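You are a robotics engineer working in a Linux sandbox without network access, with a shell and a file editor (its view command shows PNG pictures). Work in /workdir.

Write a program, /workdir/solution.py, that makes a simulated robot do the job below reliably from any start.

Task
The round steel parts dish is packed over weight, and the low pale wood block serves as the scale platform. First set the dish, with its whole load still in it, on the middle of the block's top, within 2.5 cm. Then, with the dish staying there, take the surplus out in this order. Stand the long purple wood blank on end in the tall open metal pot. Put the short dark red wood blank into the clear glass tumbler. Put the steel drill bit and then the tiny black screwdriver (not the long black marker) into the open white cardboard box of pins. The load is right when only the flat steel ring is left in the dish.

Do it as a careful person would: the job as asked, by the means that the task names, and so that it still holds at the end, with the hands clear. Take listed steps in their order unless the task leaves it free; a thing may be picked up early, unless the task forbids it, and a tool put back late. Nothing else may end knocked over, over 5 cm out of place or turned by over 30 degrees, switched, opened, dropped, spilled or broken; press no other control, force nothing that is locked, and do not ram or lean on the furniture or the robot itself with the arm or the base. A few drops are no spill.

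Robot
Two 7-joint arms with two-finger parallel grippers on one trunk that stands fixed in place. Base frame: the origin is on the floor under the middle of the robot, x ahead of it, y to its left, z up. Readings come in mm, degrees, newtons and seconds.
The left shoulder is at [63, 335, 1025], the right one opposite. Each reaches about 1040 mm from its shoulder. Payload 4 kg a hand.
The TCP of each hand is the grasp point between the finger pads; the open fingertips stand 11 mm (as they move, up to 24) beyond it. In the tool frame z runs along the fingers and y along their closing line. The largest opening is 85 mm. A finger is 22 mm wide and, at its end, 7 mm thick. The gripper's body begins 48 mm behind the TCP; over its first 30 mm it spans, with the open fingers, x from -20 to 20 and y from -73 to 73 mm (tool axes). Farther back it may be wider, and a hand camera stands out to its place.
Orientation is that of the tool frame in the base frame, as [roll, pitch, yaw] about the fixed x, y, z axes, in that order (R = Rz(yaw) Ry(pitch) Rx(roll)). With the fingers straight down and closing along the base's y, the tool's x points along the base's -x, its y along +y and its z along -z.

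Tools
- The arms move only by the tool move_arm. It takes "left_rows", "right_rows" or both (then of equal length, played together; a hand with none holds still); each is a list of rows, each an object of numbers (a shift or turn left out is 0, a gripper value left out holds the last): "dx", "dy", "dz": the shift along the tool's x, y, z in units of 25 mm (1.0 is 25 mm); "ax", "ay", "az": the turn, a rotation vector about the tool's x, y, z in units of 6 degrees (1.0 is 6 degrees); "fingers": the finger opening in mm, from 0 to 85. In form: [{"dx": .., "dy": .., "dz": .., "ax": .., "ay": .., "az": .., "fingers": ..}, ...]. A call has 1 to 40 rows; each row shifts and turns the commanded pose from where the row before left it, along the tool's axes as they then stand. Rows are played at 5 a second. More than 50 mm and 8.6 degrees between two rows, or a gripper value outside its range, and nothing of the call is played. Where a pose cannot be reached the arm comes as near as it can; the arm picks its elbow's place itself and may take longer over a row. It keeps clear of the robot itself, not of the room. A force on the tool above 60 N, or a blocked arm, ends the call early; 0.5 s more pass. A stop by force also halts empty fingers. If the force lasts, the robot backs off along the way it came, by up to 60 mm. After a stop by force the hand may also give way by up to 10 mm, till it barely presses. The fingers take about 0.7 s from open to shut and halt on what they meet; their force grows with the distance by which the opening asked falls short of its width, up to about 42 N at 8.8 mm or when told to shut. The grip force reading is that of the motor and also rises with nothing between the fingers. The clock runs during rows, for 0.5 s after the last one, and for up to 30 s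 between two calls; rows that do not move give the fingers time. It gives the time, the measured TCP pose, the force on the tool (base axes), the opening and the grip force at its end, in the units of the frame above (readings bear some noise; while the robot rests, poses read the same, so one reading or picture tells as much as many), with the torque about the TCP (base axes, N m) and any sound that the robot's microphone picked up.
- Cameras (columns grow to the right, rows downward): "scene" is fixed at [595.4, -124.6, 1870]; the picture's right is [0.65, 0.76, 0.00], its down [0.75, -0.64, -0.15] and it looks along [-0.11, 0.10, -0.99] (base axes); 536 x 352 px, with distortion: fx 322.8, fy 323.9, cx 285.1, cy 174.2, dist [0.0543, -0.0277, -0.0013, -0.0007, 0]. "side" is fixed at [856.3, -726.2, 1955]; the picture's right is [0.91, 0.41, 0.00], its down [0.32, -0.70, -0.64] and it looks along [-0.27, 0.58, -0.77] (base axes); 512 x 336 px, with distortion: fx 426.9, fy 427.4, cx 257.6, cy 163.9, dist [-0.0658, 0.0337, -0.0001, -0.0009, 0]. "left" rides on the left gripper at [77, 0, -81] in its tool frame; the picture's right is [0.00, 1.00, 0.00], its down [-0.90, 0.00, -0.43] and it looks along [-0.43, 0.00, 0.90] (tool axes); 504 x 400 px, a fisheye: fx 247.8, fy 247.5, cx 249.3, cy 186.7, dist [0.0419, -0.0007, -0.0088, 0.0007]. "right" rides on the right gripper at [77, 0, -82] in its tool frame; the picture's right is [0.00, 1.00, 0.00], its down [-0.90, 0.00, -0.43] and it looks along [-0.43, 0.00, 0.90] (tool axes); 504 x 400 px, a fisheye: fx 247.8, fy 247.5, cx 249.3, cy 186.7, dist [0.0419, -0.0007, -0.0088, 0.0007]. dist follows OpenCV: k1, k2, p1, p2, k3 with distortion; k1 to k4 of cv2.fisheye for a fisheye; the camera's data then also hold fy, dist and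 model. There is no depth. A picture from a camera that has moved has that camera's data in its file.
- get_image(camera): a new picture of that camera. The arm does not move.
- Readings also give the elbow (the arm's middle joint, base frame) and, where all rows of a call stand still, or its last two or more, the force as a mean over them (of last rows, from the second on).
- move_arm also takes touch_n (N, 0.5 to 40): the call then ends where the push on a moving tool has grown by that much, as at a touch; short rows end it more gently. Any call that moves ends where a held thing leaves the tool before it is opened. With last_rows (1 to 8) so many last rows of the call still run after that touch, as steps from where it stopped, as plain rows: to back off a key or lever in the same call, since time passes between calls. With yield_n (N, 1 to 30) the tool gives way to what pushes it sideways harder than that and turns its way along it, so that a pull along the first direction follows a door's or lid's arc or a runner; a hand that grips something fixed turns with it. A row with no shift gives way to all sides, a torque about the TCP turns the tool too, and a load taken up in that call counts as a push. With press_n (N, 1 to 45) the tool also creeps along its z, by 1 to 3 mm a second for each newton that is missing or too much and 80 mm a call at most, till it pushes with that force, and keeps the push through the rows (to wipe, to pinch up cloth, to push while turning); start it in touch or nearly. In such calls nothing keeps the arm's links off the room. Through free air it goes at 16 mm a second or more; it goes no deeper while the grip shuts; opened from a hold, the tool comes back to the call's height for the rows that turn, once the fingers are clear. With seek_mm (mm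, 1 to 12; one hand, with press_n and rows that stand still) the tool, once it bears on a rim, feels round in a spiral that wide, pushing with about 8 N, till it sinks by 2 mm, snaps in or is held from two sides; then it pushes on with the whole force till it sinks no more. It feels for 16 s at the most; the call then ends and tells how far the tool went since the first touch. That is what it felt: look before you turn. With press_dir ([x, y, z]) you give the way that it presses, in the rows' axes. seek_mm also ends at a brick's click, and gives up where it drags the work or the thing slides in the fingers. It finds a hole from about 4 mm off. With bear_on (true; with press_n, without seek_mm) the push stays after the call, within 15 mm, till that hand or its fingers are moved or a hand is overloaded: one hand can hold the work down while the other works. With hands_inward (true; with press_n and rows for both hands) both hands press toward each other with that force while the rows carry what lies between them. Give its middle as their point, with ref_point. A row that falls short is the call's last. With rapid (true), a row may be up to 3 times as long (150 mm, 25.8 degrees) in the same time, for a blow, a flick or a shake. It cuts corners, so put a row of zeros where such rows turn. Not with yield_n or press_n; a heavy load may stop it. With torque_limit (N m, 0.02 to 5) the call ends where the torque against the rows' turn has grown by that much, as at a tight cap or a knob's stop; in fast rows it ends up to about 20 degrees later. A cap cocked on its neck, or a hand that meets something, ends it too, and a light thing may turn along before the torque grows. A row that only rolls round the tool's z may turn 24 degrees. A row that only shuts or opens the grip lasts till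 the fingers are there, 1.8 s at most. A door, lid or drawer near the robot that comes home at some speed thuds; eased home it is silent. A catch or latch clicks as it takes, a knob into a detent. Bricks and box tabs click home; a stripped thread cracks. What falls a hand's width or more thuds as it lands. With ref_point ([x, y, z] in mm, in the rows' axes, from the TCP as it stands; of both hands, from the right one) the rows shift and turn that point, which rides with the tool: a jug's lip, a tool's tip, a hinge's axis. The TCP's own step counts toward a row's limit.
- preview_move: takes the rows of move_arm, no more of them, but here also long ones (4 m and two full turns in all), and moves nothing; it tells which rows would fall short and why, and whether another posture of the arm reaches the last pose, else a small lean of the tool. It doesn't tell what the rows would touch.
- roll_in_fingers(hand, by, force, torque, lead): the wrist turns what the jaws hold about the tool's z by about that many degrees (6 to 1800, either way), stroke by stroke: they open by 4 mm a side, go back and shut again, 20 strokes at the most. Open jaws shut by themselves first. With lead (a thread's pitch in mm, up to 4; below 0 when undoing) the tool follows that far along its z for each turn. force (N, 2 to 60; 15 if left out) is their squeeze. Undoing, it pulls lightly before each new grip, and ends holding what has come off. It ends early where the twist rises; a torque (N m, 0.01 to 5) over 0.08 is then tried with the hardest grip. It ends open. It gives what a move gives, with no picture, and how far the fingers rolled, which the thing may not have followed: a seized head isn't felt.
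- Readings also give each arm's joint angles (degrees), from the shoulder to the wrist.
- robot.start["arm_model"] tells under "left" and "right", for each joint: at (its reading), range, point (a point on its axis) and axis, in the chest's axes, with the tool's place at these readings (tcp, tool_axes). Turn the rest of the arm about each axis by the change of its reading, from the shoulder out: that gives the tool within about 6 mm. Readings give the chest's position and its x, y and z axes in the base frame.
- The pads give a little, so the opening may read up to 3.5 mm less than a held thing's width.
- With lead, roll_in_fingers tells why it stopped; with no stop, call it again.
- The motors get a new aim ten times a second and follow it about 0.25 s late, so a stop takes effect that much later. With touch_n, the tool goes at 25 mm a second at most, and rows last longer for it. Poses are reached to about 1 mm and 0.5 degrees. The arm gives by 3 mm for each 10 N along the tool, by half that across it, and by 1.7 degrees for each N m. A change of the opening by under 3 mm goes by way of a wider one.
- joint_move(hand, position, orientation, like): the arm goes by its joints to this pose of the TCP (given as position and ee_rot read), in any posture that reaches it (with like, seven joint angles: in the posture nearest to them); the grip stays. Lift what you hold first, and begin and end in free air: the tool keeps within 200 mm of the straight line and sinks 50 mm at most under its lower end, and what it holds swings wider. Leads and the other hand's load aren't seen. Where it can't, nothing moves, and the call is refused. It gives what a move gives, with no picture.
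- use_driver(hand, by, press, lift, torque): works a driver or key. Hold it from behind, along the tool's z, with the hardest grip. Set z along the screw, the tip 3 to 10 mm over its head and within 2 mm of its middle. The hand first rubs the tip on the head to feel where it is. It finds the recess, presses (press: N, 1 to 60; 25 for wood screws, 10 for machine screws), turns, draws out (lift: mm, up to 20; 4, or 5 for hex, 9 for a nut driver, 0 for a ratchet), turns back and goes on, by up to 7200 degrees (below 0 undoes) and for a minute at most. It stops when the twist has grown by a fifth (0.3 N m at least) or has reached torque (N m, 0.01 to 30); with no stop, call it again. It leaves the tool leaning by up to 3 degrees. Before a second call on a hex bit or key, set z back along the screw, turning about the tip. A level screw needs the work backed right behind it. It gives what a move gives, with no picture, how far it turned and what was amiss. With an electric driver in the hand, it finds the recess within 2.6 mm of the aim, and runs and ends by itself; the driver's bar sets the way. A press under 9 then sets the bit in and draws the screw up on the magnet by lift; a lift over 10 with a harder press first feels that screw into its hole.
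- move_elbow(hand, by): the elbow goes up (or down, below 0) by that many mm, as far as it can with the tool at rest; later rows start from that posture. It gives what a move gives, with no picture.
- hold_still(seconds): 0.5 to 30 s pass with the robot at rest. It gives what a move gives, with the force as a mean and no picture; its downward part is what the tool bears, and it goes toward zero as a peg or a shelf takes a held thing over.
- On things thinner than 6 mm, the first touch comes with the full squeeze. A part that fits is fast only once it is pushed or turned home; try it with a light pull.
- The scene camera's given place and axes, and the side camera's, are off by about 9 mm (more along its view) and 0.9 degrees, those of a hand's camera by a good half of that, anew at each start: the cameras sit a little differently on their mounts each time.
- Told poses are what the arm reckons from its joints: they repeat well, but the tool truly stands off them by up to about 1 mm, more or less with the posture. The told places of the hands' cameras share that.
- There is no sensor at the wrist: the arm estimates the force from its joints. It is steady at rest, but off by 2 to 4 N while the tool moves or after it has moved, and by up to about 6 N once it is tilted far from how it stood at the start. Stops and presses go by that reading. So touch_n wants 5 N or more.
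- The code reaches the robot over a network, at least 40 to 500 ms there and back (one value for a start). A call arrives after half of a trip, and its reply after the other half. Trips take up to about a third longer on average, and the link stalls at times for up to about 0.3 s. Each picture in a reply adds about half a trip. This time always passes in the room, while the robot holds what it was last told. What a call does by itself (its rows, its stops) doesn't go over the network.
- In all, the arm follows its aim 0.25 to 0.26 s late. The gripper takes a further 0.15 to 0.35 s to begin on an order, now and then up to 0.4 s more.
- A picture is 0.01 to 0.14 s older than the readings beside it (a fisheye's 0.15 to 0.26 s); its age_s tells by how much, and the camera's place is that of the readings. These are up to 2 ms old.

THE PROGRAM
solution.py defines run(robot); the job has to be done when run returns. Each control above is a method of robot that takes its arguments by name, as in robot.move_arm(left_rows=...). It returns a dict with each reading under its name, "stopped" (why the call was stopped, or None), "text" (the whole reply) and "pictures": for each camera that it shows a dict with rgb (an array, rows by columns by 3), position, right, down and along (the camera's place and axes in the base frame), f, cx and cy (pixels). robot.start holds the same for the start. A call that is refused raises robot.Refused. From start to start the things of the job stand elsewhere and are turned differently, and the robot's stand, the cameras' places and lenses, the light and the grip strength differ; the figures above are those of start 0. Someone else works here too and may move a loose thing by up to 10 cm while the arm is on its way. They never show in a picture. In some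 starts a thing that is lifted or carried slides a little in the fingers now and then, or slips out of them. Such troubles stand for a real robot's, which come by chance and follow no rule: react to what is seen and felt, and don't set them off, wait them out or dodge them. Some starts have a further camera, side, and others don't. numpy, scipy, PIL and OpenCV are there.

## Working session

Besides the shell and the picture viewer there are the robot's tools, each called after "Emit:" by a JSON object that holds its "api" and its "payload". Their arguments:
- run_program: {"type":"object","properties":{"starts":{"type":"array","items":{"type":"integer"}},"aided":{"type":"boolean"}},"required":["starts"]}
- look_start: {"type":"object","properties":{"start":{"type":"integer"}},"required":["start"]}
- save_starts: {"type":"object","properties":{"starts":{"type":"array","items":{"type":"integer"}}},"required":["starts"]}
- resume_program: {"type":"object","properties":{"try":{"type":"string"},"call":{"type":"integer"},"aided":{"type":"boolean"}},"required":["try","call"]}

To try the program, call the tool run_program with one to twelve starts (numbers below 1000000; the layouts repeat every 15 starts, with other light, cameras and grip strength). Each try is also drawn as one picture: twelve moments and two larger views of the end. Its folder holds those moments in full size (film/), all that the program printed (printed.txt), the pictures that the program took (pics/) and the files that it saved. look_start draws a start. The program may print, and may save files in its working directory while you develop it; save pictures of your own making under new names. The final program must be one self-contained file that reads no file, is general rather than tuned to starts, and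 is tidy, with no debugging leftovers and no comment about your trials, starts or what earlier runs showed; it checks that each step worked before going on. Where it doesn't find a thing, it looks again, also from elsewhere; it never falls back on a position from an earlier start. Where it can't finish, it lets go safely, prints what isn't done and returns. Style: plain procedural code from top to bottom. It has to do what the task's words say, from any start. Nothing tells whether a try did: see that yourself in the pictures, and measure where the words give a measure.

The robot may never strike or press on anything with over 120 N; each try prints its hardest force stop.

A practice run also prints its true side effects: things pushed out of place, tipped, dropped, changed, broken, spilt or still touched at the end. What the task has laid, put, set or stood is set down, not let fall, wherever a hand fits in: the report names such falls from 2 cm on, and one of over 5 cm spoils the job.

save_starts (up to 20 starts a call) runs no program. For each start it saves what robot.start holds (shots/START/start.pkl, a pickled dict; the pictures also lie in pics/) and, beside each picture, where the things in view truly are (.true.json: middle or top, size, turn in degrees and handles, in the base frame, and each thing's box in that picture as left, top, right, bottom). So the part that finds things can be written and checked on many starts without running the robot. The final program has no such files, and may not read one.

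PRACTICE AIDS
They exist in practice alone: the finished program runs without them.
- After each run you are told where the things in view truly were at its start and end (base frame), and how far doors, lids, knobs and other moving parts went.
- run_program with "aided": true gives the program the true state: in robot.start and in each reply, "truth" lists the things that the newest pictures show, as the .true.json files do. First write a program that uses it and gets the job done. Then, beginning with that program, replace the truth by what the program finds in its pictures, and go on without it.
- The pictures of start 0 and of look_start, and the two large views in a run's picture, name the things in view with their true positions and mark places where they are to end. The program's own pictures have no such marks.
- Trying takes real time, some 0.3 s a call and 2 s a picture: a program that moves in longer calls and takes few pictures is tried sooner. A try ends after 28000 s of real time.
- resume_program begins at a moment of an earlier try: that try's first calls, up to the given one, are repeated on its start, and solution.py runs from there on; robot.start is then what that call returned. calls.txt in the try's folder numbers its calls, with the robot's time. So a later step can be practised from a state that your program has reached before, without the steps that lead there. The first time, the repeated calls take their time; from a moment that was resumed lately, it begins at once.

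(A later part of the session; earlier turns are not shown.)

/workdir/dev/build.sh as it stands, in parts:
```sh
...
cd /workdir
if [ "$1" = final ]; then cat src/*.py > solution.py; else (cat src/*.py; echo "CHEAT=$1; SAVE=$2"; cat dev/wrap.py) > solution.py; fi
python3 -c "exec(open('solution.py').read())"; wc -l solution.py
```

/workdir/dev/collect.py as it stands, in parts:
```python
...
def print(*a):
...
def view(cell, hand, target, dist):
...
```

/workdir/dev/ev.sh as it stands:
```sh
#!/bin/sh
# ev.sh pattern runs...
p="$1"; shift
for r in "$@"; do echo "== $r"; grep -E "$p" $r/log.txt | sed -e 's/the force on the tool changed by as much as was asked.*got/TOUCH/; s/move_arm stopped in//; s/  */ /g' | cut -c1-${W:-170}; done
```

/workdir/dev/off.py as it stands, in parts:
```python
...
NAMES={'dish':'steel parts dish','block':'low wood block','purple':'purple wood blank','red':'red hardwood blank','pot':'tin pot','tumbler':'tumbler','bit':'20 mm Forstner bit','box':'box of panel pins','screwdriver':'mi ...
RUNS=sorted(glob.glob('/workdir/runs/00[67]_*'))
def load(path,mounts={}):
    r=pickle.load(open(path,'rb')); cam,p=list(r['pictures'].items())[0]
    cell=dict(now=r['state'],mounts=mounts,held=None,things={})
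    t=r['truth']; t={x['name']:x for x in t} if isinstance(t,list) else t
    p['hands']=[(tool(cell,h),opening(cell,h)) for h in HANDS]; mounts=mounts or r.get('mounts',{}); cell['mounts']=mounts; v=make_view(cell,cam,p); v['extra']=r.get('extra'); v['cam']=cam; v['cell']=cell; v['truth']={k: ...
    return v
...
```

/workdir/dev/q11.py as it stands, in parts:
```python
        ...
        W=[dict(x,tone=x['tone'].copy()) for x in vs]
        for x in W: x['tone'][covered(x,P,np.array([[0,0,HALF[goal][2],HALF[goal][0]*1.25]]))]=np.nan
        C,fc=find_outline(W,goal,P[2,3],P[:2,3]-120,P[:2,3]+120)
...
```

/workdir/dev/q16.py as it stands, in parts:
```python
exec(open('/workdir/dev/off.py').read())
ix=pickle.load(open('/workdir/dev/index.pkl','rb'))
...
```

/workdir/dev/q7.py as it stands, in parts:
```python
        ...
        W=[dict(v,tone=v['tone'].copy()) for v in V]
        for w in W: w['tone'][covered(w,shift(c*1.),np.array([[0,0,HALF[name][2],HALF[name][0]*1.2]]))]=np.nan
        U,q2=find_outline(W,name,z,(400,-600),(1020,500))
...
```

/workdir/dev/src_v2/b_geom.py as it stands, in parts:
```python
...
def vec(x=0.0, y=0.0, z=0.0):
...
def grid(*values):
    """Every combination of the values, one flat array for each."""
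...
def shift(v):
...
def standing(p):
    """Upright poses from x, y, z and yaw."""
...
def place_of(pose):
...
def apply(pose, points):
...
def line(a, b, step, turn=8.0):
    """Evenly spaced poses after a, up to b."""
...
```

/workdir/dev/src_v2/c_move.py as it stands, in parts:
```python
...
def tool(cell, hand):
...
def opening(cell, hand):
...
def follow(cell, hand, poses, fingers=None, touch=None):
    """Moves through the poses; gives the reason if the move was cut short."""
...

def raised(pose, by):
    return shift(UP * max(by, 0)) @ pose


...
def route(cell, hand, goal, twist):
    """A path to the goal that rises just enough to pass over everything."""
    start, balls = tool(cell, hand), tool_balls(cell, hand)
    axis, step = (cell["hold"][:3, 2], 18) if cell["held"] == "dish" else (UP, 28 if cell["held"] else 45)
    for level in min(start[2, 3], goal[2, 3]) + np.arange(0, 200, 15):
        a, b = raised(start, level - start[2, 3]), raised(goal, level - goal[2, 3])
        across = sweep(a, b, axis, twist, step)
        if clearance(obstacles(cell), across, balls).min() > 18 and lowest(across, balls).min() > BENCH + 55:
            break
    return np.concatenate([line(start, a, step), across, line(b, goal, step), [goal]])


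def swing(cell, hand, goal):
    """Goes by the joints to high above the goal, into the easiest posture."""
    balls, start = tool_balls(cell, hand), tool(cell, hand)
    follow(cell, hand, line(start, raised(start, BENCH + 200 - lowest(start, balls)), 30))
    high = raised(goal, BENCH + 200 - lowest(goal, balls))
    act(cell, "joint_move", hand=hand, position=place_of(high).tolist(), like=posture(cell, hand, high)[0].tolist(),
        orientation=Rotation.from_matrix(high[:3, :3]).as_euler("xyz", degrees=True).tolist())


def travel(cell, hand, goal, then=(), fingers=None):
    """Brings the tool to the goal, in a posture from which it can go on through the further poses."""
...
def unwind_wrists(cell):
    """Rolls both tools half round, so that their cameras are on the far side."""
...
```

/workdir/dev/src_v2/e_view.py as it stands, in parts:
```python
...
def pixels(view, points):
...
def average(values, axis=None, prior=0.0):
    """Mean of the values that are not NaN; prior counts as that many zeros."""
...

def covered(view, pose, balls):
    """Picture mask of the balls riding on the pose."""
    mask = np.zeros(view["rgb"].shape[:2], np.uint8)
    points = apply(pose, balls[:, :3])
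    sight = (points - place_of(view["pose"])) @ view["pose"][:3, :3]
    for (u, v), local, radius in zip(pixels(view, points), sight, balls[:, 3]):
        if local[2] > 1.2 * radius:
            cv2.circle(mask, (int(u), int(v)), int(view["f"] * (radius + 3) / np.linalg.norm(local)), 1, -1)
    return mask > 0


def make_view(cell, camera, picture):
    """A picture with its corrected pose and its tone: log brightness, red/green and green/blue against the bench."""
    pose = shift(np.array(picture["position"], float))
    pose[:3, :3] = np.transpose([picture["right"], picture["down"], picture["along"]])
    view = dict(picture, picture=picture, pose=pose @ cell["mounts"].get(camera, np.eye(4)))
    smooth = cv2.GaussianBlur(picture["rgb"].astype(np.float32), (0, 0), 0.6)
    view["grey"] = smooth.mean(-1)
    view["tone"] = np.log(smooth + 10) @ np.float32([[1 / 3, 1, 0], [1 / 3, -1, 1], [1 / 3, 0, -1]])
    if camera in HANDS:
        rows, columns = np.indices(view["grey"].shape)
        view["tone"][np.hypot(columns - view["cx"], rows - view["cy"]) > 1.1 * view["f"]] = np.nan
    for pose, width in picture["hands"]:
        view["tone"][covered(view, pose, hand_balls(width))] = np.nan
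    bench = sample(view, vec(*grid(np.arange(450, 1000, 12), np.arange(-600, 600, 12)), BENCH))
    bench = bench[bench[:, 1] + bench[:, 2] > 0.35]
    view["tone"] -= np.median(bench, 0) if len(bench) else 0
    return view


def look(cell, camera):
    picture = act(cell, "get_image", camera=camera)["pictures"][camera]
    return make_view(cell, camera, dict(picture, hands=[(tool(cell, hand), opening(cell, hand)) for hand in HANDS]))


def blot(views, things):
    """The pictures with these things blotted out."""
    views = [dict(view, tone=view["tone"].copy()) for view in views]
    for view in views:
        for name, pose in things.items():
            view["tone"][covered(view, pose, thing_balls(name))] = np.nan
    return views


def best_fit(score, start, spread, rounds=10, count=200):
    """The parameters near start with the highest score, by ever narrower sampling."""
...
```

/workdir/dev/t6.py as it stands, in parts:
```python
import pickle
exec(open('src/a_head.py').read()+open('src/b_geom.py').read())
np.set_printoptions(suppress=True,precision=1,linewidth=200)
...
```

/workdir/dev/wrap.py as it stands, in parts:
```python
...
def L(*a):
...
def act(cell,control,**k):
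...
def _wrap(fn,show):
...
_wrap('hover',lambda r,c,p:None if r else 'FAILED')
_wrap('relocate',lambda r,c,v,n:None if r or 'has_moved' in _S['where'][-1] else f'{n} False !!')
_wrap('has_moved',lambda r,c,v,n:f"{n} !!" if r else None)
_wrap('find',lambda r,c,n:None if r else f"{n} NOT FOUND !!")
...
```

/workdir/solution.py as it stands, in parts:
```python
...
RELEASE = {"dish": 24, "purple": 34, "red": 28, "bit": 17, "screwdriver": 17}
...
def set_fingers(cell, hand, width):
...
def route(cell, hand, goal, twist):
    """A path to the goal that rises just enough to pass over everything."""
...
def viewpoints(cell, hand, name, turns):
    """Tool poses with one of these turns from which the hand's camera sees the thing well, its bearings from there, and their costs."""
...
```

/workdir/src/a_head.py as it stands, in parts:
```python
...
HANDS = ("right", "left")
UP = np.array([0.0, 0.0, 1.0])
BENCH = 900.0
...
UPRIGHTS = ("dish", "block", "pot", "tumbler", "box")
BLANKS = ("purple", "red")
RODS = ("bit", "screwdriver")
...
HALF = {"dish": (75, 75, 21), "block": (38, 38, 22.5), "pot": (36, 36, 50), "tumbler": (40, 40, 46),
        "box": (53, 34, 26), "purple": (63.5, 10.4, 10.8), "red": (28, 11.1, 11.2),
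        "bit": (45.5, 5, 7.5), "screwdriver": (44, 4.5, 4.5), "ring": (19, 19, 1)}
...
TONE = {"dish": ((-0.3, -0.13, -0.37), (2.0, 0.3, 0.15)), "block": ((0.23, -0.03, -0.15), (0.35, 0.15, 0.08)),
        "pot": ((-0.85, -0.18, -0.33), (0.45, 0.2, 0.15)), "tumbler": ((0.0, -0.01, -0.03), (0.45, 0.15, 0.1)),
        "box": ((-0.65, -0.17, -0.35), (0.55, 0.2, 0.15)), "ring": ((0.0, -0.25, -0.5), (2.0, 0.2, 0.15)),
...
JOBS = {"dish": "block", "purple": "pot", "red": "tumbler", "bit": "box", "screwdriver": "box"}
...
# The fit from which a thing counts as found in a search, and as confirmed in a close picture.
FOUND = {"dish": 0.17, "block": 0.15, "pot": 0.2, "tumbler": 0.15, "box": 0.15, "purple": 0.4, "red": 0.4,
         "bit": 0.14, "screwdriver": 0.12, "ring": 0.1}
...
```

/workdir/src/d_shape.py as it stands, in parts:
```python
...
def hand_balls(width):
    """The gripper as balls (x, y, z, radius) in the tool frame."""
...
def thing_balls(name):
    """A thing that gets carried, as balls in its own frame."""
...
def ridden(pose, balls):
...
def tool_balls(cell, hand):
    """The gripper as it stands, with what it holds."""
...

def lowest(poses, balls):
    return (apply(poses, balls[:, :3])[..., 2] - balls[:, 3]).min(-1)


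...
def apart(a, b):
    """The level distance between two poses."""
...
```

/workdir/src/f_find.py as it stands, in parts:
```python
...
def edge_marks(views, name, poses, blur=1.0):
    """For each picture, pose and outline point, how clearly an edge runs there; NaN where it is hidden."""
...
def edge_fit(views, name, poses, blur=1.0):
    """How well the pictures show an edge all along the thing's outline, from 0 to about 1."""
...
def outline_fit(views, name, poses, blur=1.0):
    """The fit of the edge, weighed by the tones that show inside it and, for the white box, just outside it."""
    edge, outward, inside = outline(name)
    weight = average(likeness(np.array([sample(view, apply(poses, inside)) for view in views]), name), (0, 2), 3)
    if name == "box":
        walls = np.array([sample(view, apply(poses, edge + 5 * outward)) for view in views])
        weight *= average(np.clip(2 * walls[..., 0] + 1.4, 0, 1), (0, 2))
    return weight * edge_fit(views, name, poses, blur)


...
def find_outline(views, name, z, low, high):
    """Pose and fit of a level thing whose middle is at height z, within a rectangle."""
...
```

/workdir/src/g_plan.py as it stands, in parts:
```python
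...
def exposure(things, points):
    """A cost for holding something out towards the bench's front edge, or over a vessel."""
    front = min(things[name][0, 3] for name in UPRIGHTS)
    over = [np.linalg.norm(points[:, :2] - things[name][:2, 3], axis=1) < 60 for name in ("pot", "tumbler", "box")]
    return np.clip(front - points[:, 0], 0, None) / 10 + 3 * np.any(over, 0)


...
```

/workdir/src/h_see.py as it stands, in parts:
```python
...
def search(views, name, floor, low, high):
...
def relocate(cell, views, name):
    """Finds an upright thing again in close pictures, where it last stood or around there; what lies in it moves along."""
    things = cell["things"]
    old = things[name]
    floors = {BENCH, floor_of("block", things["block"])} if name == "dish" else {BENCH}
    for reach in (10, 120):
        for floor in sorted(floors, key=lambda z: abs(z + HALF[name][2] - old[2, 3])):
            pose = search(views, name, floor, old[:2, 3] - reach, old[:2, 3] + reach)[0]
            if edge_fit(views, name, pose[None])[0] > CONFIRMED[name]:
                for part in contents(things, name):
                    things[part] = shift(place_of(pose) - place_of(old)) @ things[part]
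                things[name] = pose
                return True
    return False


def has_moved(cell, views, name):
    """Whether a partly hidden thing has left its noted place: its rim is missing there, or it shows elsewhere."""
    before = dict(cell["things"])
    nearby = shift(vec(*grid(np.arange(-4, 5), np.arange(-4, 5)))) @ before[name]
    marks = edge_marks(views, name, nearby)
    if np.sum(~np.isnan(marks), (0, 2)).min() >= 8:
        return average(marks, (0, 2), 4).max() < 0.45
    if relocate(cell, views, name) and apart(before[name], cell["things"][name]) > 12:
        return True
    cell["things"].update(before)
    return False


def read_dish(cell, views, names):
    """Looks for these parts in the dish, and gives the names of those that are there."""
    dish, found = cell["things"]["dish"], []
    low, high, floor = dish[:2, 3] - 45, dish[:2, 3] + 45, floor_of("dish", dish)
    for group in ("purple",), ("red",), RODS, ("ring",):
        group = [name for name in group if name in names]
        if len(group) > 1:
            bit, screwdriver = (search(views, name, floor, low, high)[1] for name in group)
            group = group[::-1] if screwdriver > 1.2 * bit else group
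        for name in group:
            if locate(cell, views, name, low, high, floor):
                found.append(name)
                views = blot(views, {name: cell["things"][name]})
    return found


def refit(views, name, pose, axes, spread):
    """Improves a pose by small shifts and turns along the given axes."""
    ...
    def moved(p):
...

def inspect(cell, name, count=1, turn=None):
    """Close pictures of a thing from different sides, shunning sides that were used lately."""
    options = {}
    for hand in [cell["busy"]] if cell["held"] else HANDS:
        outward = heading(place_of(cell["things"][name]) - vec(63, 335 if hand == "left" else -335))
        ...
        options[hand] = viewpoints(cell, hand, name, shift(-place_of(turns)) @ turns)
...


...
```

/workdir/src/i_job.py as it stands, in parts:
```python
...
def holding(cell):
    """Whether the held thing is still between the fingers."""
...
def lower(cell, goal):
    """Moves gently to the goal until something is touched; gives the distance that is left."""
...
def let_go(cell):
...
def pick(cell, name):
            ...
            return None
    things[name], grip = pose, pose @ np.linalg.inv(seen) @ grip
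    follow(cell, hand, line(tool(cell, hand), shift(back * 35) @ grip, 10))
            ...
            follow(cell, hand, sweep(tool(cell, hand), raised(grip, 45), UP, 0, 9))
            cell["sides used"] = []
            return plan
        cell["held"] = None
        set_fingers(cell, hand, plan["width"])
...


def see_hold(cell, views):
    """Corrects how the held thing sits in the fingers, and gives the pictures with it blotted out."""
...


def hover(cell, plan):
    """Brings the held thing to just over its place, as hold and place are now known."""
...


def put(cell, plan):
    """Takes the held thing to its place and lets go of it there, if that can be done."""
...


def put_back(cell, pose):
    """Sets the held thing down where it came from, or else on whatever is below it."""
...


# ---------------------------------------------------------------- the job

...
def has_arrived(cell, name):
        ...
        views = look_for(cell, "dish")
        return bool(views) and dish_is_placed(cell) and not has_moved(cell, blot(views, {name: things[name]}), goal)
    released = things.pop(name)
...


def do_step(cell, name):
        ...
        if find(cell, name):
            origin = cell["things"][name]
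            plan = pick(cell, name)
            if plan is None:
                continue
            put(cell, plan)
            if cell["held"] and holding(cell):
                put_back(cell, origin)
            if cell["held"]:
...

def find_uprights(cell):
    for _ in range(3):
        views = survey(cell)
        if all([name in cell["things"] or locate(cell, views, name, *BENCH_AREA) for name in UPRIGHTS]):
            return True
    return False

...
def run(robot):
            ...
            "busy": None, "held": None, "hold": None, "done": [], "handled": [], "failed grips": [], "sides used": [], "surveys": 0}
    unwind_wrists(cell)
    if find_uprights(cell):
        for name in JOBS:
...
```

View /tmp/a.png

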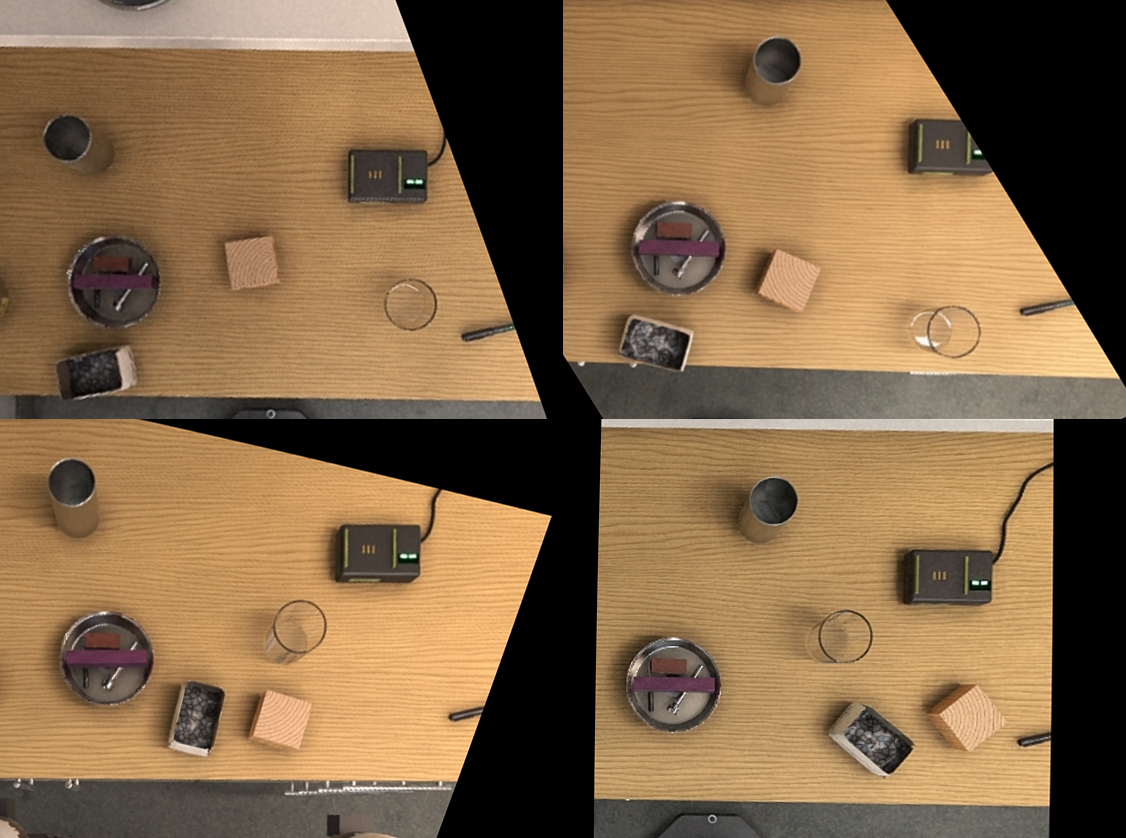

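```bash
cd /workdir && python3 - <<'EOF'
def sub(path,a,b):
    s=open(path).read(); assert s.count(a)==1,(path,a,s.count(a)); open(path,'w').write(s.replace(a,b))
sub('src/d_shape.py','''def lowest(''','''def robot_balls(cell):
    """Both arms with their grippers, in the base frame."""
    balls = []
    for hand in HANDS:
        pose, elbow = tool(cell, hand), cell["now"][hand + "_elbow"]
        shoulder = np.add(cell["arms"][hand]["point"][1], cell["now"]["chest position"])
        arm = np.linspace([shoulder, place_of(pose) - 310 * pose[:3, 2]], [elbow, elbow], 12).reshape(-1, 3)
        balls += [ridden(pose, hand_balls(opening(cell, hand))), np.c_[arm, np.full(24, 68)]]
    return np.concatenate(balls)


def lowest(''')
sub('src/e_view.py','''def covered(view, pose, balls):
    """Picture mask of the balls riding on the pose."""
    mask = np.zeros(view["rgb"].shape[:2], np.uint8)
    points = apply(pose, balls[:, :3])
    sight = (points - place_of(view["pose"])) @ view["pose"][:3, :3]
    for (u, v), local, radius in zip(pixels(view, points), sight, balls[:, 3]):''','''def covered(view, balls):
    """Picture mask of the balls."""
    mask = np.zeros(view["rgb"].shape[:2], np.uint8)
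    sight = (balls[:, :3] - place_of(view["pose"])) @ view["pose"][:3, :3]
    for (u, v), local, radius in zip(pixels(view, balls[:, :3]), sight, balls[:, 3]):''')
sub('src/e_view.py','''    for pose, width in picture["hands"]:
        view["tone"][covered(view, pose, hand_balls(width))] = np.nan
''','''    view["tone"][covered(view, picture["robot"])] = np.nan
''')
sub('src/e_view.py','hands=[(tool(cell, hand), opening(cell, hand)) for hand in HANDS]))','robot=robot_balls(cell)))')
sub('src/e_view.py','covered(view, pose, thing_balls(name))','covered(view, ridden(pose, thing_balls(name)))')
sub('src/h_see.py','''def inspect(''','''def sight_in(cell, camera, view):
    """Works out how a fixed camera sits off its told place, from where the upright things show in its picture."""
    def score(p, blur):
        to_told = view["pose"] @ np.linalg.inv(view["pose"] @ standing(p))
        return sum(edge_fit([view], name, to_told @ cell["things"][name], blur) for name in UPRIGHTS)

    rough, _ = best_fit(lambda p: score(p, 2), np.zeros(4), (20, 20, 12, 0.8), 5, 1500)
    cell["mounts"][camera] = standing(best_fit(lambda p: score(p, 1), rough, (3, 3, 8, 0.4), 8, 200)[0])


def inspect(''')
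sub('dev/off.py',"p['hands']=[(tool(cell,h),opening(cell,h)) for h in HANDS]","cell['arms']=ARMS; p['robot']=robot_balls(cell)")
sub('dev/off.py',"def load(","ARMS=pickle.load(open('/workdir/shots/0/start.pkl','rb'))['arm_model']\ndef load(")
EOF
cat > dev/q17.py <<'EOF'
exec(open('/workdir/dev/off.py').read())
import json
print(np.linalg.norm(np.diff(np.array(ARMS['left']['point']+[ARMS['left']['tcp']])[1::2],axis=0),axis=1))
rng=np.random.default_rng(0)
for s in range(int(sys.argv[1]),15,2):
    st=pickle.load(open(f'/workdir/shots/{s}/start.pkl','rb'))
    for cam in ('scene','side'):
        if cam not in st['pictures']: continue
        tr=json.load(open(glob.glob(f'/workdir/shots/{s}/pics/*{cam}.true.json')[0])); tr=tr if isinstance(tr,list) else tr.get('things',tr)
        T={t['name']:t for t in tr}
        if not all(NAMES[n] in T for n in UPRIGHTS): print(s,cam,'missing'); continue
        things={n:standing(np.r_[T[NAMES[n]]['centre'],T[NAMES[n]]['yaw']]) for n in UPRIGHTS}
        cell=dict(now=st,arms=ARMS,mounts={},things=things); p=dict(st['pictures'][cam],robot=robot_balls(cell))
        t=time.time(); sight_in(cell,cam,make_view(cell,cam,p)); t=time.time()-t; v=make_view(cell,cam,p); o=''
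        for n in UPRIGHTS:
            P=things[n]; m=edge_marks([v],n,shift(vec(*grid(np.arange(-4,5),np.arange(-4,5))))@P); rim=average(m,(0,2),4).max()
            c=P[:2,3]; A,_=find_outline([v],n,P[2,3],c-120,c+120)
            w=dict(v,tone=v['tone'].copy()); w['tone'][covered(w,np.array([[*c,P[2,3]+HALF[n][2],HALF[n][0]*1.25]]))]=np.nan
            B,_=find_outline([w],n,P[2,3],c-120,c+120)
            o+=f" |{n[:3]} {rim:.2f} e{apart(A,P):.0f} {edge_fit([v],n,A[None])[0]:.2f}/{edge_fit([w],n,B[None])[0]:.2f}"
        print(s,cam[:2],place_of(cell['mounts'][cam]).round(),'%.1fs'%t,o)
EOF
python3 dev/q17.py 0 >/tmp/o1 2>&1 & python3 dev/q17.py 1 > /tmp/o2 2>&1; wait; cat /tmp/o1 /tmp/o2
```

```text
[420.8  314.35 309.5 ]
0 sc [ 2. 11.  5.] 1.2s  |dis 0.75 e0 0.64/0.13 |blo 0.62 e1 0.50/0.17 |pot 0.74 e0 0.65/0.26 |tum 0.55 e4 0.39/0.17 |box 0.63 e3 0.52/0.36
0 si [10.  7. -6.] 0.8s  |dis 0.66 e4 0.58/0.10 |blo 0.60 e1 0.48/0.31 |pot 0.71 e2 0.61/0.31 |tum 0.59 e1 0.48/0.20 |box 0.58 e2 0.50/0.35
2 sc [-3. -6. -7.] 1.2s  |dis 0.71 e5 0.60/0.14 |blo 0.58 e0 0.47/0.55 |pot 0.58 e138 0.34/0.34 |tum 0.58 e1 0.47/0.21 |box 0.62 e0 0.53/0.22
2 si [-2. -0.  9.] 0.9s  |dis 0.67 e2 0.58/0.11 |blo 0.59 e0 0.48/0.56 |pot 0.73 e3 0.63/0.36 |tum 0.53 e1 0.45/0.16 |box 0.56 e3 0.45/0.15
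4 sc [-12.  -2.   2.] 0.9s  |dis 0.71 e1 0.61/0.12 |blo 0.59 e1 0.50/0.19 |pot 0.77 e2 0.67/0.13 |tum 0.55 e1 0.43/0.16 |box 0.67 e1 0.58/0.34
4 si [ -2. -15.  -7.] 1.0s  |dis 0.70 e2 0.59/0.16 |blo 0.59 e0 0.49/0.20 |pot 0.70 e2 0.60/0.17 |tum 0.54 e0 0.48/0.17 |box 0.54 e1 0.45/0.33
6 sc [-23. -16. -11.] 1.0s  |dis 0.72 e1 0.60/0.23 |blo 0.60 e1 0.49/0.16 |pot 0.76 e1 0.66/0.37 |tum 0.55 e3 0.48/0.18 |box 0.66 e2 0.57/0.34
6 si [-8.  4. -5.] 1.2s  |dis 0.62 e3 0.53/0.17 |blo 0.55 e2 0.41/0.18 |pot 0.66 e4 0.52/0.35 |tum 0.24 e65 0.14/0.14 |box 0.62 e2 0.52/0.28
8 sc [11.  2. -1.] 1.4s  |dis 0.73 e1 0.62/0.18 |blo 0.60 e1 0.50/0.24 |pot 0.76 e3 0.66/0.17 |tum 0.67 e0 0.58/0.21 |box 0.67 e1 0.57/0.31
8 si [ 1.  7. 11.] 1.2s  |dis 0.72 e1 0.62/0.21 |blo 0.62 e1 0.51/0.20 |pot 0.72 e1 0.62/0.16 |tum 0.60 e1 0.52/0.21 |box 0.64 e0 0.53/0.37
10 sc [-2. 15. -0.] 1.3s  |dis 0.68 e1 0.59/0.21 |blo 0.61 e1 0.52/0.37 |pot 0.70 e0 0.60/0.31 |tum 0.50 e1 0.41/0.18 |box 0.69 e1 0.59/0.26
10 si [12. -4.  1.] 1.0s  |dis 0.73 e0 0.63/0.23 |blo 0.52 e2 0.41/0.19 |pot 0.66 e1 0.56/0.30 |tum 0.28 e8 0.22/0.17 |box 0.61 e1 0.53/0.19
12 sc [ 11.  15. -12.] 1.0s  |dis 0.73 e1 0.63/0.15 |blo 0.61 e1 0.51/0.31 |pot 0.76 e0 0.65/0.33 |tum 0.58 e3 0.49/0.33 |box 0.65 e2 0.58/0.22
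12 si [ 6. -6. -6.] 1.0s  |dis 0.70 e1 0.59/0.13 |blo 0.54 e1 0.42/0.24 |pot 0.73 e105 0.36/0.36 |tum 0.41 e0 0.35/0.20 |box 0.59 e3 0.50/0.18
14 sc [11. 10. -2.] 1.0s  |dis 0.69 e0 0.59/0.17 |blo 0.59 e1 0.48/0.56 |pot 0.75 e1 0.65/0.33 |tum 0.45 e5 0.35/0.16 |box 0.62 e3 0.53/0.24
14 si [-4.  5.  2.] 1.1s  |dis 0.67 e3 0.57/0.20 |blo 0.59 e1 0.46/0.55 |pot 0.67 e1 0.58/0.40 |tum 0.52 e0 0.44/0.20 |box 0.63 e1 0.54/0.31
[420.8  314.35 309.5 ]
1 sc [13.  5. -8.] 1.3s  |dis 0.69 e3 0.59/0.16 |blo 0.60 e1 0.50/0.18 |pot 0.71 e1 0.62/0.15 |tum 0.52 e1 0.42/0.21 |box 0.65 e3 0.54/0.35
1 si [ 9. -0. -5.] 1.2s  |dis 0.72 e0 0.62/0.17 |blo 0.51 e1 0.41/0.20 |pot 0.74 e3 0.64/0.14 |tum 0.33 e0 0.25/0.11 |box 0.66 e0 0.57/0.22
3 sc [-2. -1. 15.] 1.2s  |dis 0.69 e3 0.59/0.14 |blo 0.61 e0 0.50/0.18 |pot 0.72 e2 0.62/0.23 |tum 0.53 e0 0.43/0.18 |box 0.63 e3 0.53/0.18
3 si [ 1. -6.  4.] 1.1s  |dis 0.67 e6 0.43/0.08 |blo 0.63 e0 0.53/0.32 |pot 0.69 e5 0.59/0.18 |tum 0.63 e0 0.51/0.17 |box 0.63 e2 0.54/0.17
5 sc [ 4. -3.  9.] 0.9s  |dis 0.74 e1 0.64/0.18 |blo 0.58 e1 0.48/0.18 |pot 0.79 e2 0.68/0.20 |tum 0.57 e2 0.49/0.26 |box 0.70 e1 0.60/0.16
5 si [ 6.  3. 11.] 0.9s  |dis 0.70 e1 0.60/0.09 |blo 0.63 e1 0.52/0.31 |pot 0.71 e3 0.62/0.15 |tum 0.61 e0 0.53/0.18 |box 0.58 e2 0.47/0.32
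7 sc [ 4. 32. -2.] 1.1s  |dis 0.70 e3 0.60/0.16 |blo 0.59 e3 0.49/0.36 |pot 0.72 e1 0.62/0.13 |tum 0.54 e0 0.46/0.16 |box 0.68 e1 0.59/0.17
7 si [ 6. -4. -2.] 1.1s  |dis 0.67 e1 0.57/0.10 |blo 0.51 e1 0.41/0.22 |pot 0.69 e1 0.59/0.16 |tum 0.53 e0 0.44/0.25 |box 0.57 e2 0.48/0.33
9 sc [ -6.   7. -15.] 1.0s  |dis 0.72 e1 0.62/0.18 |blo 0.61 e0 0.51/0.33 |pot 0.73 e2 0.63/0.38 |tum 0.51 e0 0.42/0.18 |box 0.68 e1 0.58/0.27
9 si [  1. -10.  -2.] 1.1s  |dis 0.69 e2 0.59/0.11 |blo 0.57 e1 0.47/0.23 |pot 0.69 e2 0.59/0.36 |tum 0.64 e1 0.55/0.21 |box 0.58 e2 0.49/0.30
11 sc [10. -1. 14.] 1.2s  |dis 0.71 e0 0.60/0.15 |blo 0.60 e1 0.48/0.19 |pot 0.78 e1 0.67/0.16 |tum 0.61 e2 0.51/0.19 |box 0.65 e1 0.56/0.22
11 si [-2. -3. -0.] 1.1s  |dis 0.68 e2 0.57/0.08 |blo 0.59 e1 0.48/0.21 |pot 0.72 e2 0.62/0.21 |tum 0.46 e1 0.36/0.14 |box 0.64 e1 0.55/0.18
13 sc [ -9.  10. -34.] 1.2s  |dis 0.65 e0 0.56/0.12 |blo 0.58 e2 0.47/0.14 |pot 0.68 e0 0.59/0.37 |tum 0.53 e1 0.44/0.17 |box 0.66 e1 0.57/0.19
13 si [ -2. -17.  -5.] 1.0s  |dis 0.68 e1 0.58/0.11 |blo 0.56 e2 0.45/0.16 |pot 0.67 e1 0.56/0.39 |tum 0.59 e1 0.49/0.20 |box 0.64 e0 0.54/0.13
```

```bash
cd /workdir && python3 - <<'EOF'
def sub(path,a,b):
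    s=open(path).read(); assert s.count(a)==1,(path,a,s.count(a)); open(path,'w').write(s.replace(a,b))
sub('src/f_find.py','''inside it and, for the white box, just outside it."""''','''inside it and, for the dark hollows, by light around them."""''')
sub('src/f_find.py','''    if name == "box":
''','''    if name in ("box", "pot"):
''')
sub('src/a_head.py','"pot": ((-0.85, -0.18, -0.33), (0.45, 0.2, 0.15))','"pot": ((-1.0, -0.16, -0.35), (0.7, 0.25, 0.17))')
sub('src/h_see.py','''            pose = search(views, name, floor, old[:2, 3] - reach, old[:2, 3] + reach)[0]
            if edge_fit(''','''            pose, fit = search(views, name, floor, old[:2, 3] - reach, old[:2, 3] + reach)
            if fit > 0.11 and edge_fit(''')
EOF
sed -i 's/covered(w,shift(c\*1.),np.array(\[\[0,0,HALF\[name\]\[2\],HALF\[name\]\[0\]\*1.2\]\]))/covered(w,ridden(shift(c*1.),np.array([[0,0,HALF[name][2],HALF[name][0]*1.2]])))/' dev/q7.py
sed -i 's/covered(x,P,np.array(\[\[0,0,HALF\[goal\]\[2\],HALF\[goal\]\[0\]\*1.25\]\]))/covered(x,ridden(P,np.array([[0,0,HALF[goal][2],HALF[goal][0]*1.25]])))/' dev/q11.py
rm /tmp/q11_*.pkl; (python3 dev/q11.py pot 2>&1 | grep -v Warn & (python3 dev/q7.py 0 pot; python3 dev/q7.py 1 pot) | awk '{printf "%s:%s %s(%s)  ",$1,$3,$4,$5}'; wait); echo; python3 dev/q11s.py; python3 dev/q17.py 0 | grep -o '^[0-9]* s.\|pot [^|]*' | paste - - | tr '\n' ';'
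```

```text
16:4.6 0.45/0.17(wax)  18:0.7 0.54/0.18(wax)  20:2.5 0.54/0.15(wax)  22:1.4 0.54/0.17(wax)  24:4.5 0.43/0.19(wax)  26:0.9 0.53/0.15(wax)  28:7.3 0.30/0.18(wax)  30:0.9 0.49/0.18(wax)  32:1.6 0.46/0.10(wax)  34:2.8 0.54/0.14(wax)  36:0.5 0.40/0.20(wax)  38:7.1 0.35/0.18(wax)  40:1.5 0.44/0.16(wax)  43:6.4 0.33/0.12(wax)  17:2.3 0.45/0.19(wax)  19:1.9 0.51/0.19(wax)  21:3.0 0.41/0.18(wax)  23:2.7 0.43/0.18(wax)  25:1.0 0.45/0.17(wax)  27:2.5 0.44/0.17(wax)  29:1.7 0.53/0.16(wax)  31:0.4 0.44/0.17(wax)  33:1.7 0.49/0.13(wax)  35:2.3 0.48/0.13(wax)  37:1.6 0.55/0.19(wax)  39:2.7 0.52/0.16(wax)  41:2.8 0.53/0.16(wax)  
pot side 30 wide wrong []
   true min [ 0.58  0.64  0.62 -1.42 -0.25 -0.39  1.  ] med [ 0.65  0.78  0.9  -0.89 -0.2  -0.34  1.  ] max [ 0.68  0.83  0.98 -0.7  -0.16 -0.29  1.  ]
   false [0.13 0.13 0.13] [0.37 0.75 0.47 0.34 0.66 0.58 0.29 0.59 0.75] max edge [0.4  0.37 0.37]
pot after 31 wide wrong []
   true min [ 0.55  0.38  0.67 -1.16 -0.2  -0.6   1.  ] med [ 0.68  0.52  0.88 -0.92 -0.06 -0.4   1.  ] max [ 0.72  0.82  0.99 -0.72  0.14 -0.33  1.  ]
   false [0.13 0.12 0.12] [0.37 0.68 0.51 0.3  0.56 0.71 0.39 0.68 0.44] max edge [0.39 0.37 0.37]
pot above 28 wide wrong [(116, 0.02), (109, 0.12), (124, 0.01), (129, 0.01), (140, 0.06), (126, 0.03), (126, 0.03), (129, 0.02), (122, 0.1), (134, 0.02), (119, 0.02), (97, 0.02)]
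   true min [ 0.11  0.32  0.3  -1.45 -0.22 -0.38  0.19] med [ 0.19  0.63  0.98 -0.72 -0.19 -0.33  0.35] max [ 0.49  0.81  1.   -0.35  0.15 -0.28  0.88]
   false [0.13 0.12 0.12] [0.38 0.78 0.46 0.41 0.8  0.38 0.31 0.65 0.6 ] max edge [0.41 0.38 0.31]
0 sc	pot 0.74 e1 0.65/0.23 ;0 si	pot 0.71 e2 0.61/0.32 ;2 sc	pot 0.58 e1 0.46/0.34 ;2 si	pot 0.73 e1 0.63/0.36 ;4 sc	pot 0.77 e2 0.67/0.13 ;4 si	pot 0.70 e2 0.60/0.17 ;6 sc	pot 0.76 e2 0.66/0.37 ;6 si	pot 0.66 e0 0.58/0.34 ;8 sc	pot 0.76 e3 0.66/0.18 ;8 si	pot 0.72 e1 0.62/0.16 ;10 sc	pot 0.70 e0 0.60/0.31 ;10 si	pot 0.66 e1 0.55/0.30 ;12 sc	pot 0.76 e1 0.65/0.33 ;12 si	pot 0.73 e1 0.62/0.37 ;14 sc	pot 0.75 e1 0.65/0.32 ;14 si	pot 0.67 e1 0.58/0.36 ;
```

```bash
cd /workdir && python3 - <<'EOF'
def sub(path,a,b):
    s=open(path).read(); assert s.count(a)==1,(path,a,s.count(a)); open(path,'w').write(s.replace(a,b))
sub('src/a_head.py','"pot": 0.2,','"pot": 0.23,')
sub('src/a_head.py','''BLANKS = (''','''VESSELS = ("pot", "tumbler", "box")
BLANKS = (''')
sub('src/g_plan.py','for name in ("pot", "tumbler", "box")]','for name in VESSELS]')
s=open('src/h_see.py').read()
a=s.index('def has_moved('); b=s.index('def read_dish(')
s=s[:a]+'''def is_missing(views, name, pose, needed):
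    """Whether the needed number of points on a thing's noted rim are in plain view, and yet show no edge."""
    marks = edge_marks(views, name, shift(vec(*grid(np.arange(-4, 5), np.arange(-4, 5)))) @ pose)
    return np.sum(~np.isnan(marks), (0, 2)).min() >= needed and average(marks, (0, 2), 4).max() < 0.47


def shows_elsewhere(cell, views, name):
    """Whether the pictures show the thing away from its noted place; only then is the note changed."""
    before = dict(cell["things"])
    if relocate(cell, views, name) and apart(before[name], cell["things"][name]) > 12:
        return True
    cell["things"].update(before)
    return False


def keep_track(cell):
    """Follows the vessels in the fixed camera's picture; tells whether one of them has been moved."""
    views = [look(cell, "scene")]
    return any([is_missing(views, name, cell["things"][name], 20) and shows_elsewhere(cell, views, name) for name in VESSELS])


'''+s[b:]
s=s.replace('''def sight_in(cell, camera, view):
    """Works out how a fixed camera sits''','''def sight_in(cell, view):
    """Works out how the fixed camera sits''').replace('cell["mounts"][camera] = standing(best_fit','cell["mounts"]["scene"] = standing(best_fit')
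open('src/h_see.py','w').write(s)

s=open('src/i_job.py').read()
a=s.index('def see_hold('); b=s.index('def hover(')
s=s[:a]+'''def see_hold(cell, views, correct=True):
    """Corrects how the held thing sits in the fingers, and gives the pictures with it blotted out."""
    name, now = cell["held"], tool(cell, cell["busy"])
    if correct:
        pose, _ = refit(views, name, now @ cell["hold"], now @ shift(vec(z=15)), (3, 0.5, 2, 2 * (name == "dish"), 4, 0))
        cell["hold"] = np.linalg.inv(now) @ pose
    return blot(views, {name: now @ cell["hold"]})


'''+s[b:]
a=s.index('def put('); b=s.index('# ---------------------------------------------------------------- the job')
s=s[:a]+'''def set_down(cell, release):
    """Lowers the held thing into its place; a rod that catches on the rim is eased along its length."""
    hand, is_rod = cell["busy"], cell["held"] in RODS
    left = lower(cell, raised(release, -2))
    for nudge in (0, 9, -9):
        if is_rod and 14 <= left < 34 and holding(cell):
            goal = shift(nudge * (release @ cell["hold"])[:3, 0] * (1, 1, 0)) @ release
            lower(cell, raised(goal, left + 4))
            left = lower(cell, raised(goal, -2))
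    return left < (34 if is_rod else 14)


def put(cell, plan):
    """Takes the held thing to its place and lets go of it there, if that can be done."""
    hand, name = cell["busy"], cell["held"]
    goal = JOBS[name]
    for _ in range(4):
        views = inspect(cell, goal, turn=plan["release"]) if holding(cell) else []
        if not (views and holding(cell) and relocate(cell, see_hold(cell, views), goal) and hover(cell, plan)):
            continue
        act(cell, "hold_still", seconds=0.5)
        views = see_hold(cell, [look(cell, hand)], name not in RODS)
        gone = is_missing(views, goal, cell["things"][goal], 8) if goal in VESSELS else shows_elsewhere(cell, views, goal)
        if gone or not holding(cell) or not hover(cell, plan):
            continue
        above = tool(cell, hand)
        if set_down(cell, plan["release"]) and holding(cell):
            return let_go(cell)
        if holding(cell):
            follow(cell, hand, line(tool(cell, hand), above, 15))


def put_aside(cell, turn):
    """Sets the held thing down, turned as given, where the dish first stood, or else on whatever is below it."""
    hand, name = cell["busy"], cell["held"]
    release = shift(vec(*cell["free spot"], BENCH + HALF[name][2]) - place_of(turn)) @ turn @ np.linalg.inv(cell["hold"])
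    if not travel(cell, hand, raised(release, 60), [release]):
        release = raised(tool(cell, hand), BENCH - lowest(tool(cell, hand), tool_balls(cell, hand)))
    if holding(cell):
        lower(cell, release)
        let_go(cell)


'''+s[b:]
s=s.replace('put_back(cell, origin)','put_aside(cell, origin)').replace('not has_moved(cell, blot','not shows_elsewhere(cell, blot')
s=s.replace('''            origin = cell["things"][name]
''','''            origin = cell["things"][name]
            if name == "dish" and name not in cell["handled"]:
                cell["free spot"] = origin[:2, 3]
''')
s=s.replace('''    things[name], grip = pose, pose''','''    if keep_track(cell):
        return None
    things[name], grip = pose, pose''')
s=s.replace('''            cell["sides used"] = []
            return plan''','''            cell["sides used"] = []
            keep_track(cell)
            return plan''')
s=s.replace('''def find_uprights(cell):
    for _ in range(3):''','''def find_uprights(cell):
    overview = look(cell, "scene")
    unwind_wrists(cell)
    for _ in range(3):''').replace('''for name in UPRIGHTS]):
            return True''','''for name in UPRIGHTS]):
            sight_in(cell, overview)
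            return True''').replace('''    unwind_wrists(cell)
    if find_uprights''','''    if find_uprights''')
open('src/i_job.py','w').write(s)
sub('src/b_geom.py' if 'def raised' in open('src/b_geom.py').read() else 'src/c_move.py','return shift(UP * max(by, 0)) @ pose','return shift(UP * by) @ pose')
sub('src/c_move.py','raised(start, level - start[2, 3]), raised(goal, level - goal[2, 3])','(raised(end, max(level - end[2, 3], 0)) for end in (start, goal))')
sub('src/c_move.py','''    follow(cell, hand, line(start, raised(start, BENCH + 200 - lowest(start, balls)), 30))
    high = raised(goal, BENCH + 200 - lowest(goal, balls))
''','''    lifted, high = (raised(end, max(BENCH + 200 - lowest(end, balls), 0)) for end in (start, goal))
    follow(cell, hand, line(start, lifted, 30))
''')
s=open('dev/wrap.py').read()
s=s.replace("'has_moved' in _S","'shows_elsewhere' in _S").replace("_wrap('has_moved',","_wrap('is_missing',lambda r,v,n,p,k:f'{n} {k} ??' if r else None)\n_wrap('sight_in',lambda r,c,v:f\"{place_of(c['mounts']['scene'])}\")\n_wrap('shows_elsewhere',").replace("put_back","put_aside")
open('dev/wrap.py','w').write(s)
EOF
grep -n 'raised(' src/*.py | cut -c1-170; dev/build.sh 0 1
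```

```text
src/c_move.py:57:def raised(pose, by):
src/c_move.py:78:        a, b = (raised(end, max(level - end[2, 3], 0)) for end in (start, goal))
src/c_move.py:88:    lifted, high = (raised(end, max(BENCH + 200 - lowest(end, balls), 0)) for end in (start, goal))
src/g_plan.py:62:    cost += np.maximum(posture(cell, hand, poses)[1], posture(cell, hand, raised(poses, 110))[1])
src/g_plan.py:79:        costs = grip_cost + np.maximum(strain, posture(cell, hand, raised(grips, 65))[1]) + 0.7 * (hand != cell["busy"])
src/g_plan.py:85:                way = posture(cell, hand, raised(line(grips[index], release, 40), 100))
src/i_job.py:43:    onward = line(raised(grip, 90), raised(plan["release"], 60), 40) if name == "dish" else [raised(grip, 60)]
src/i_job.py:62:            follow(cell, hand, sweep(tool(cell, hand), raised(grip, 45), UP, 0, 9))
src/i_job.py:89:    above = raised(release, top + 22 - lowest(release, tool_balls(cell, hand)))
src/i_job.py:99:    left = lower(cell, raised(release, -2))
src/i_job.py:103:            lower(cell, raised(goal, left + 4))
src/i_job.py:104:            left = lower(cell, raised(goal, -2))
src/i_job.py:132:    if not travel(cell, hand, raised(release, 60), [release]):
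src/i_job.py:133:        release = raised(tool(cell, hand), BENCH - lowest(tool(cell, hand), tool_balls(cell, hand)))
1283 solution.py
```

```bash
cd /workdir && python3 - <<'EOF'
def sub(path,a,b):
    s=open(path).read(); assert s.count(a)==1,(path,a,s.count(a)); open(path,'w').write(s.replace(a,b))
sub('src/h_see.py','''    views = [look(cell, "scene")]
''','''    held = {cell["held"]: tool(cell, cell["busy"]) @ cell["hold"]} if cell["held"] else {}
    views = blot([look(cell, "scene")], held)
''')
open('dev/faults.py','w').write('''
# ======== development fault injection (practice of the recovery paths) ========
_F=dict(rng=None,used=set())
def _rng(cell):
    if _F['rng'] is None: _F['rng']=np.random.default_rng(int(abs(cell['robot'].start['left_position'][0]*10+cell['robot'].start['right_position'][1]*1000))+FSEED)
    return _F['rng']
_put0,_sight0,_hover0=put,sight_in,hover
def put(cell,plan):
    name=cell['held']; hand=cell['busy']
    if name in _F['used']: return _put0(cell,plan)
    _F['used'].add(name); kinds=FAULTS.get(name,['none']); kind=kinds[_rng(cell).integers(len(kinds))]; _F['kind']=kind
    L('FAULT',name,kind)
    if kind=='aside': return
    if kind=='drop':
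        rng=_rng(cell); P=viewpoints(cell,hand,JOBS[name],shift(-place_of(plan['release'][None]))@plan['release'][None]); goal=P[0][P[2].argmin()]
        path=route(cell,hand,goal,0); k=int(rng.uniform(0.25,1)*len(path))
        follow(cell,hand,path[:k+1]); set_fingers(cell,hand,RELEASE[name]+6); L('DROPPED at',place_of(tool(cell,hand)@cell['hold']))
        follow(cell,hand,path[k:k+2]); set_fingers(cell,hand,0); return
    return _put0(cell,plan)
def hover(cell,plan):
    if _F.get('kind')=='offset' and cell['held'] in RODS:
        _F['kind']=None; d=_rng(cell).choice([-1,1])*_rng(cell).uniform(6,11); cell['hold']=cell['hold']@shift(vec(d)); L('OFFSET',d)
    return _hover0(cell,plan)
def sight_in(cell,view):
    _sight0(cell,view)
    if 'stale' in FAULTS:
        rng=_rng(cell); n=VESSELS[rng.integers(3)]; a=rng.uniform(0,6.28); d=vec(np.cos(a),np.sin(a))*rng.uniform(50,100)
        cell['things'][n]=shift(d)@cell['things'][n]; L('FAULT stale',n,d)
''')
open('dev/fault.sh','w').write('''#!/bin/sh
cd /workdir
(cat src/*.py; echo "CHEAT=0; SAVE=1; FAULTS=$1; FSEED=${2:-0}"; cat dev/wrap.py dev/faults.py) > solution.py
python3 -c "exec(open('solution.py').read())"; wc -l solution.py
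''')
EOF
chmod +x dev/fault.sh; dev/fault.sh "{'stale':1,'purple':['aside','drop'],'red':['aside','drop'],'bit':['offset'],'screwdriver':['aside','drop']}"
```

```text
1312 solution.py
```

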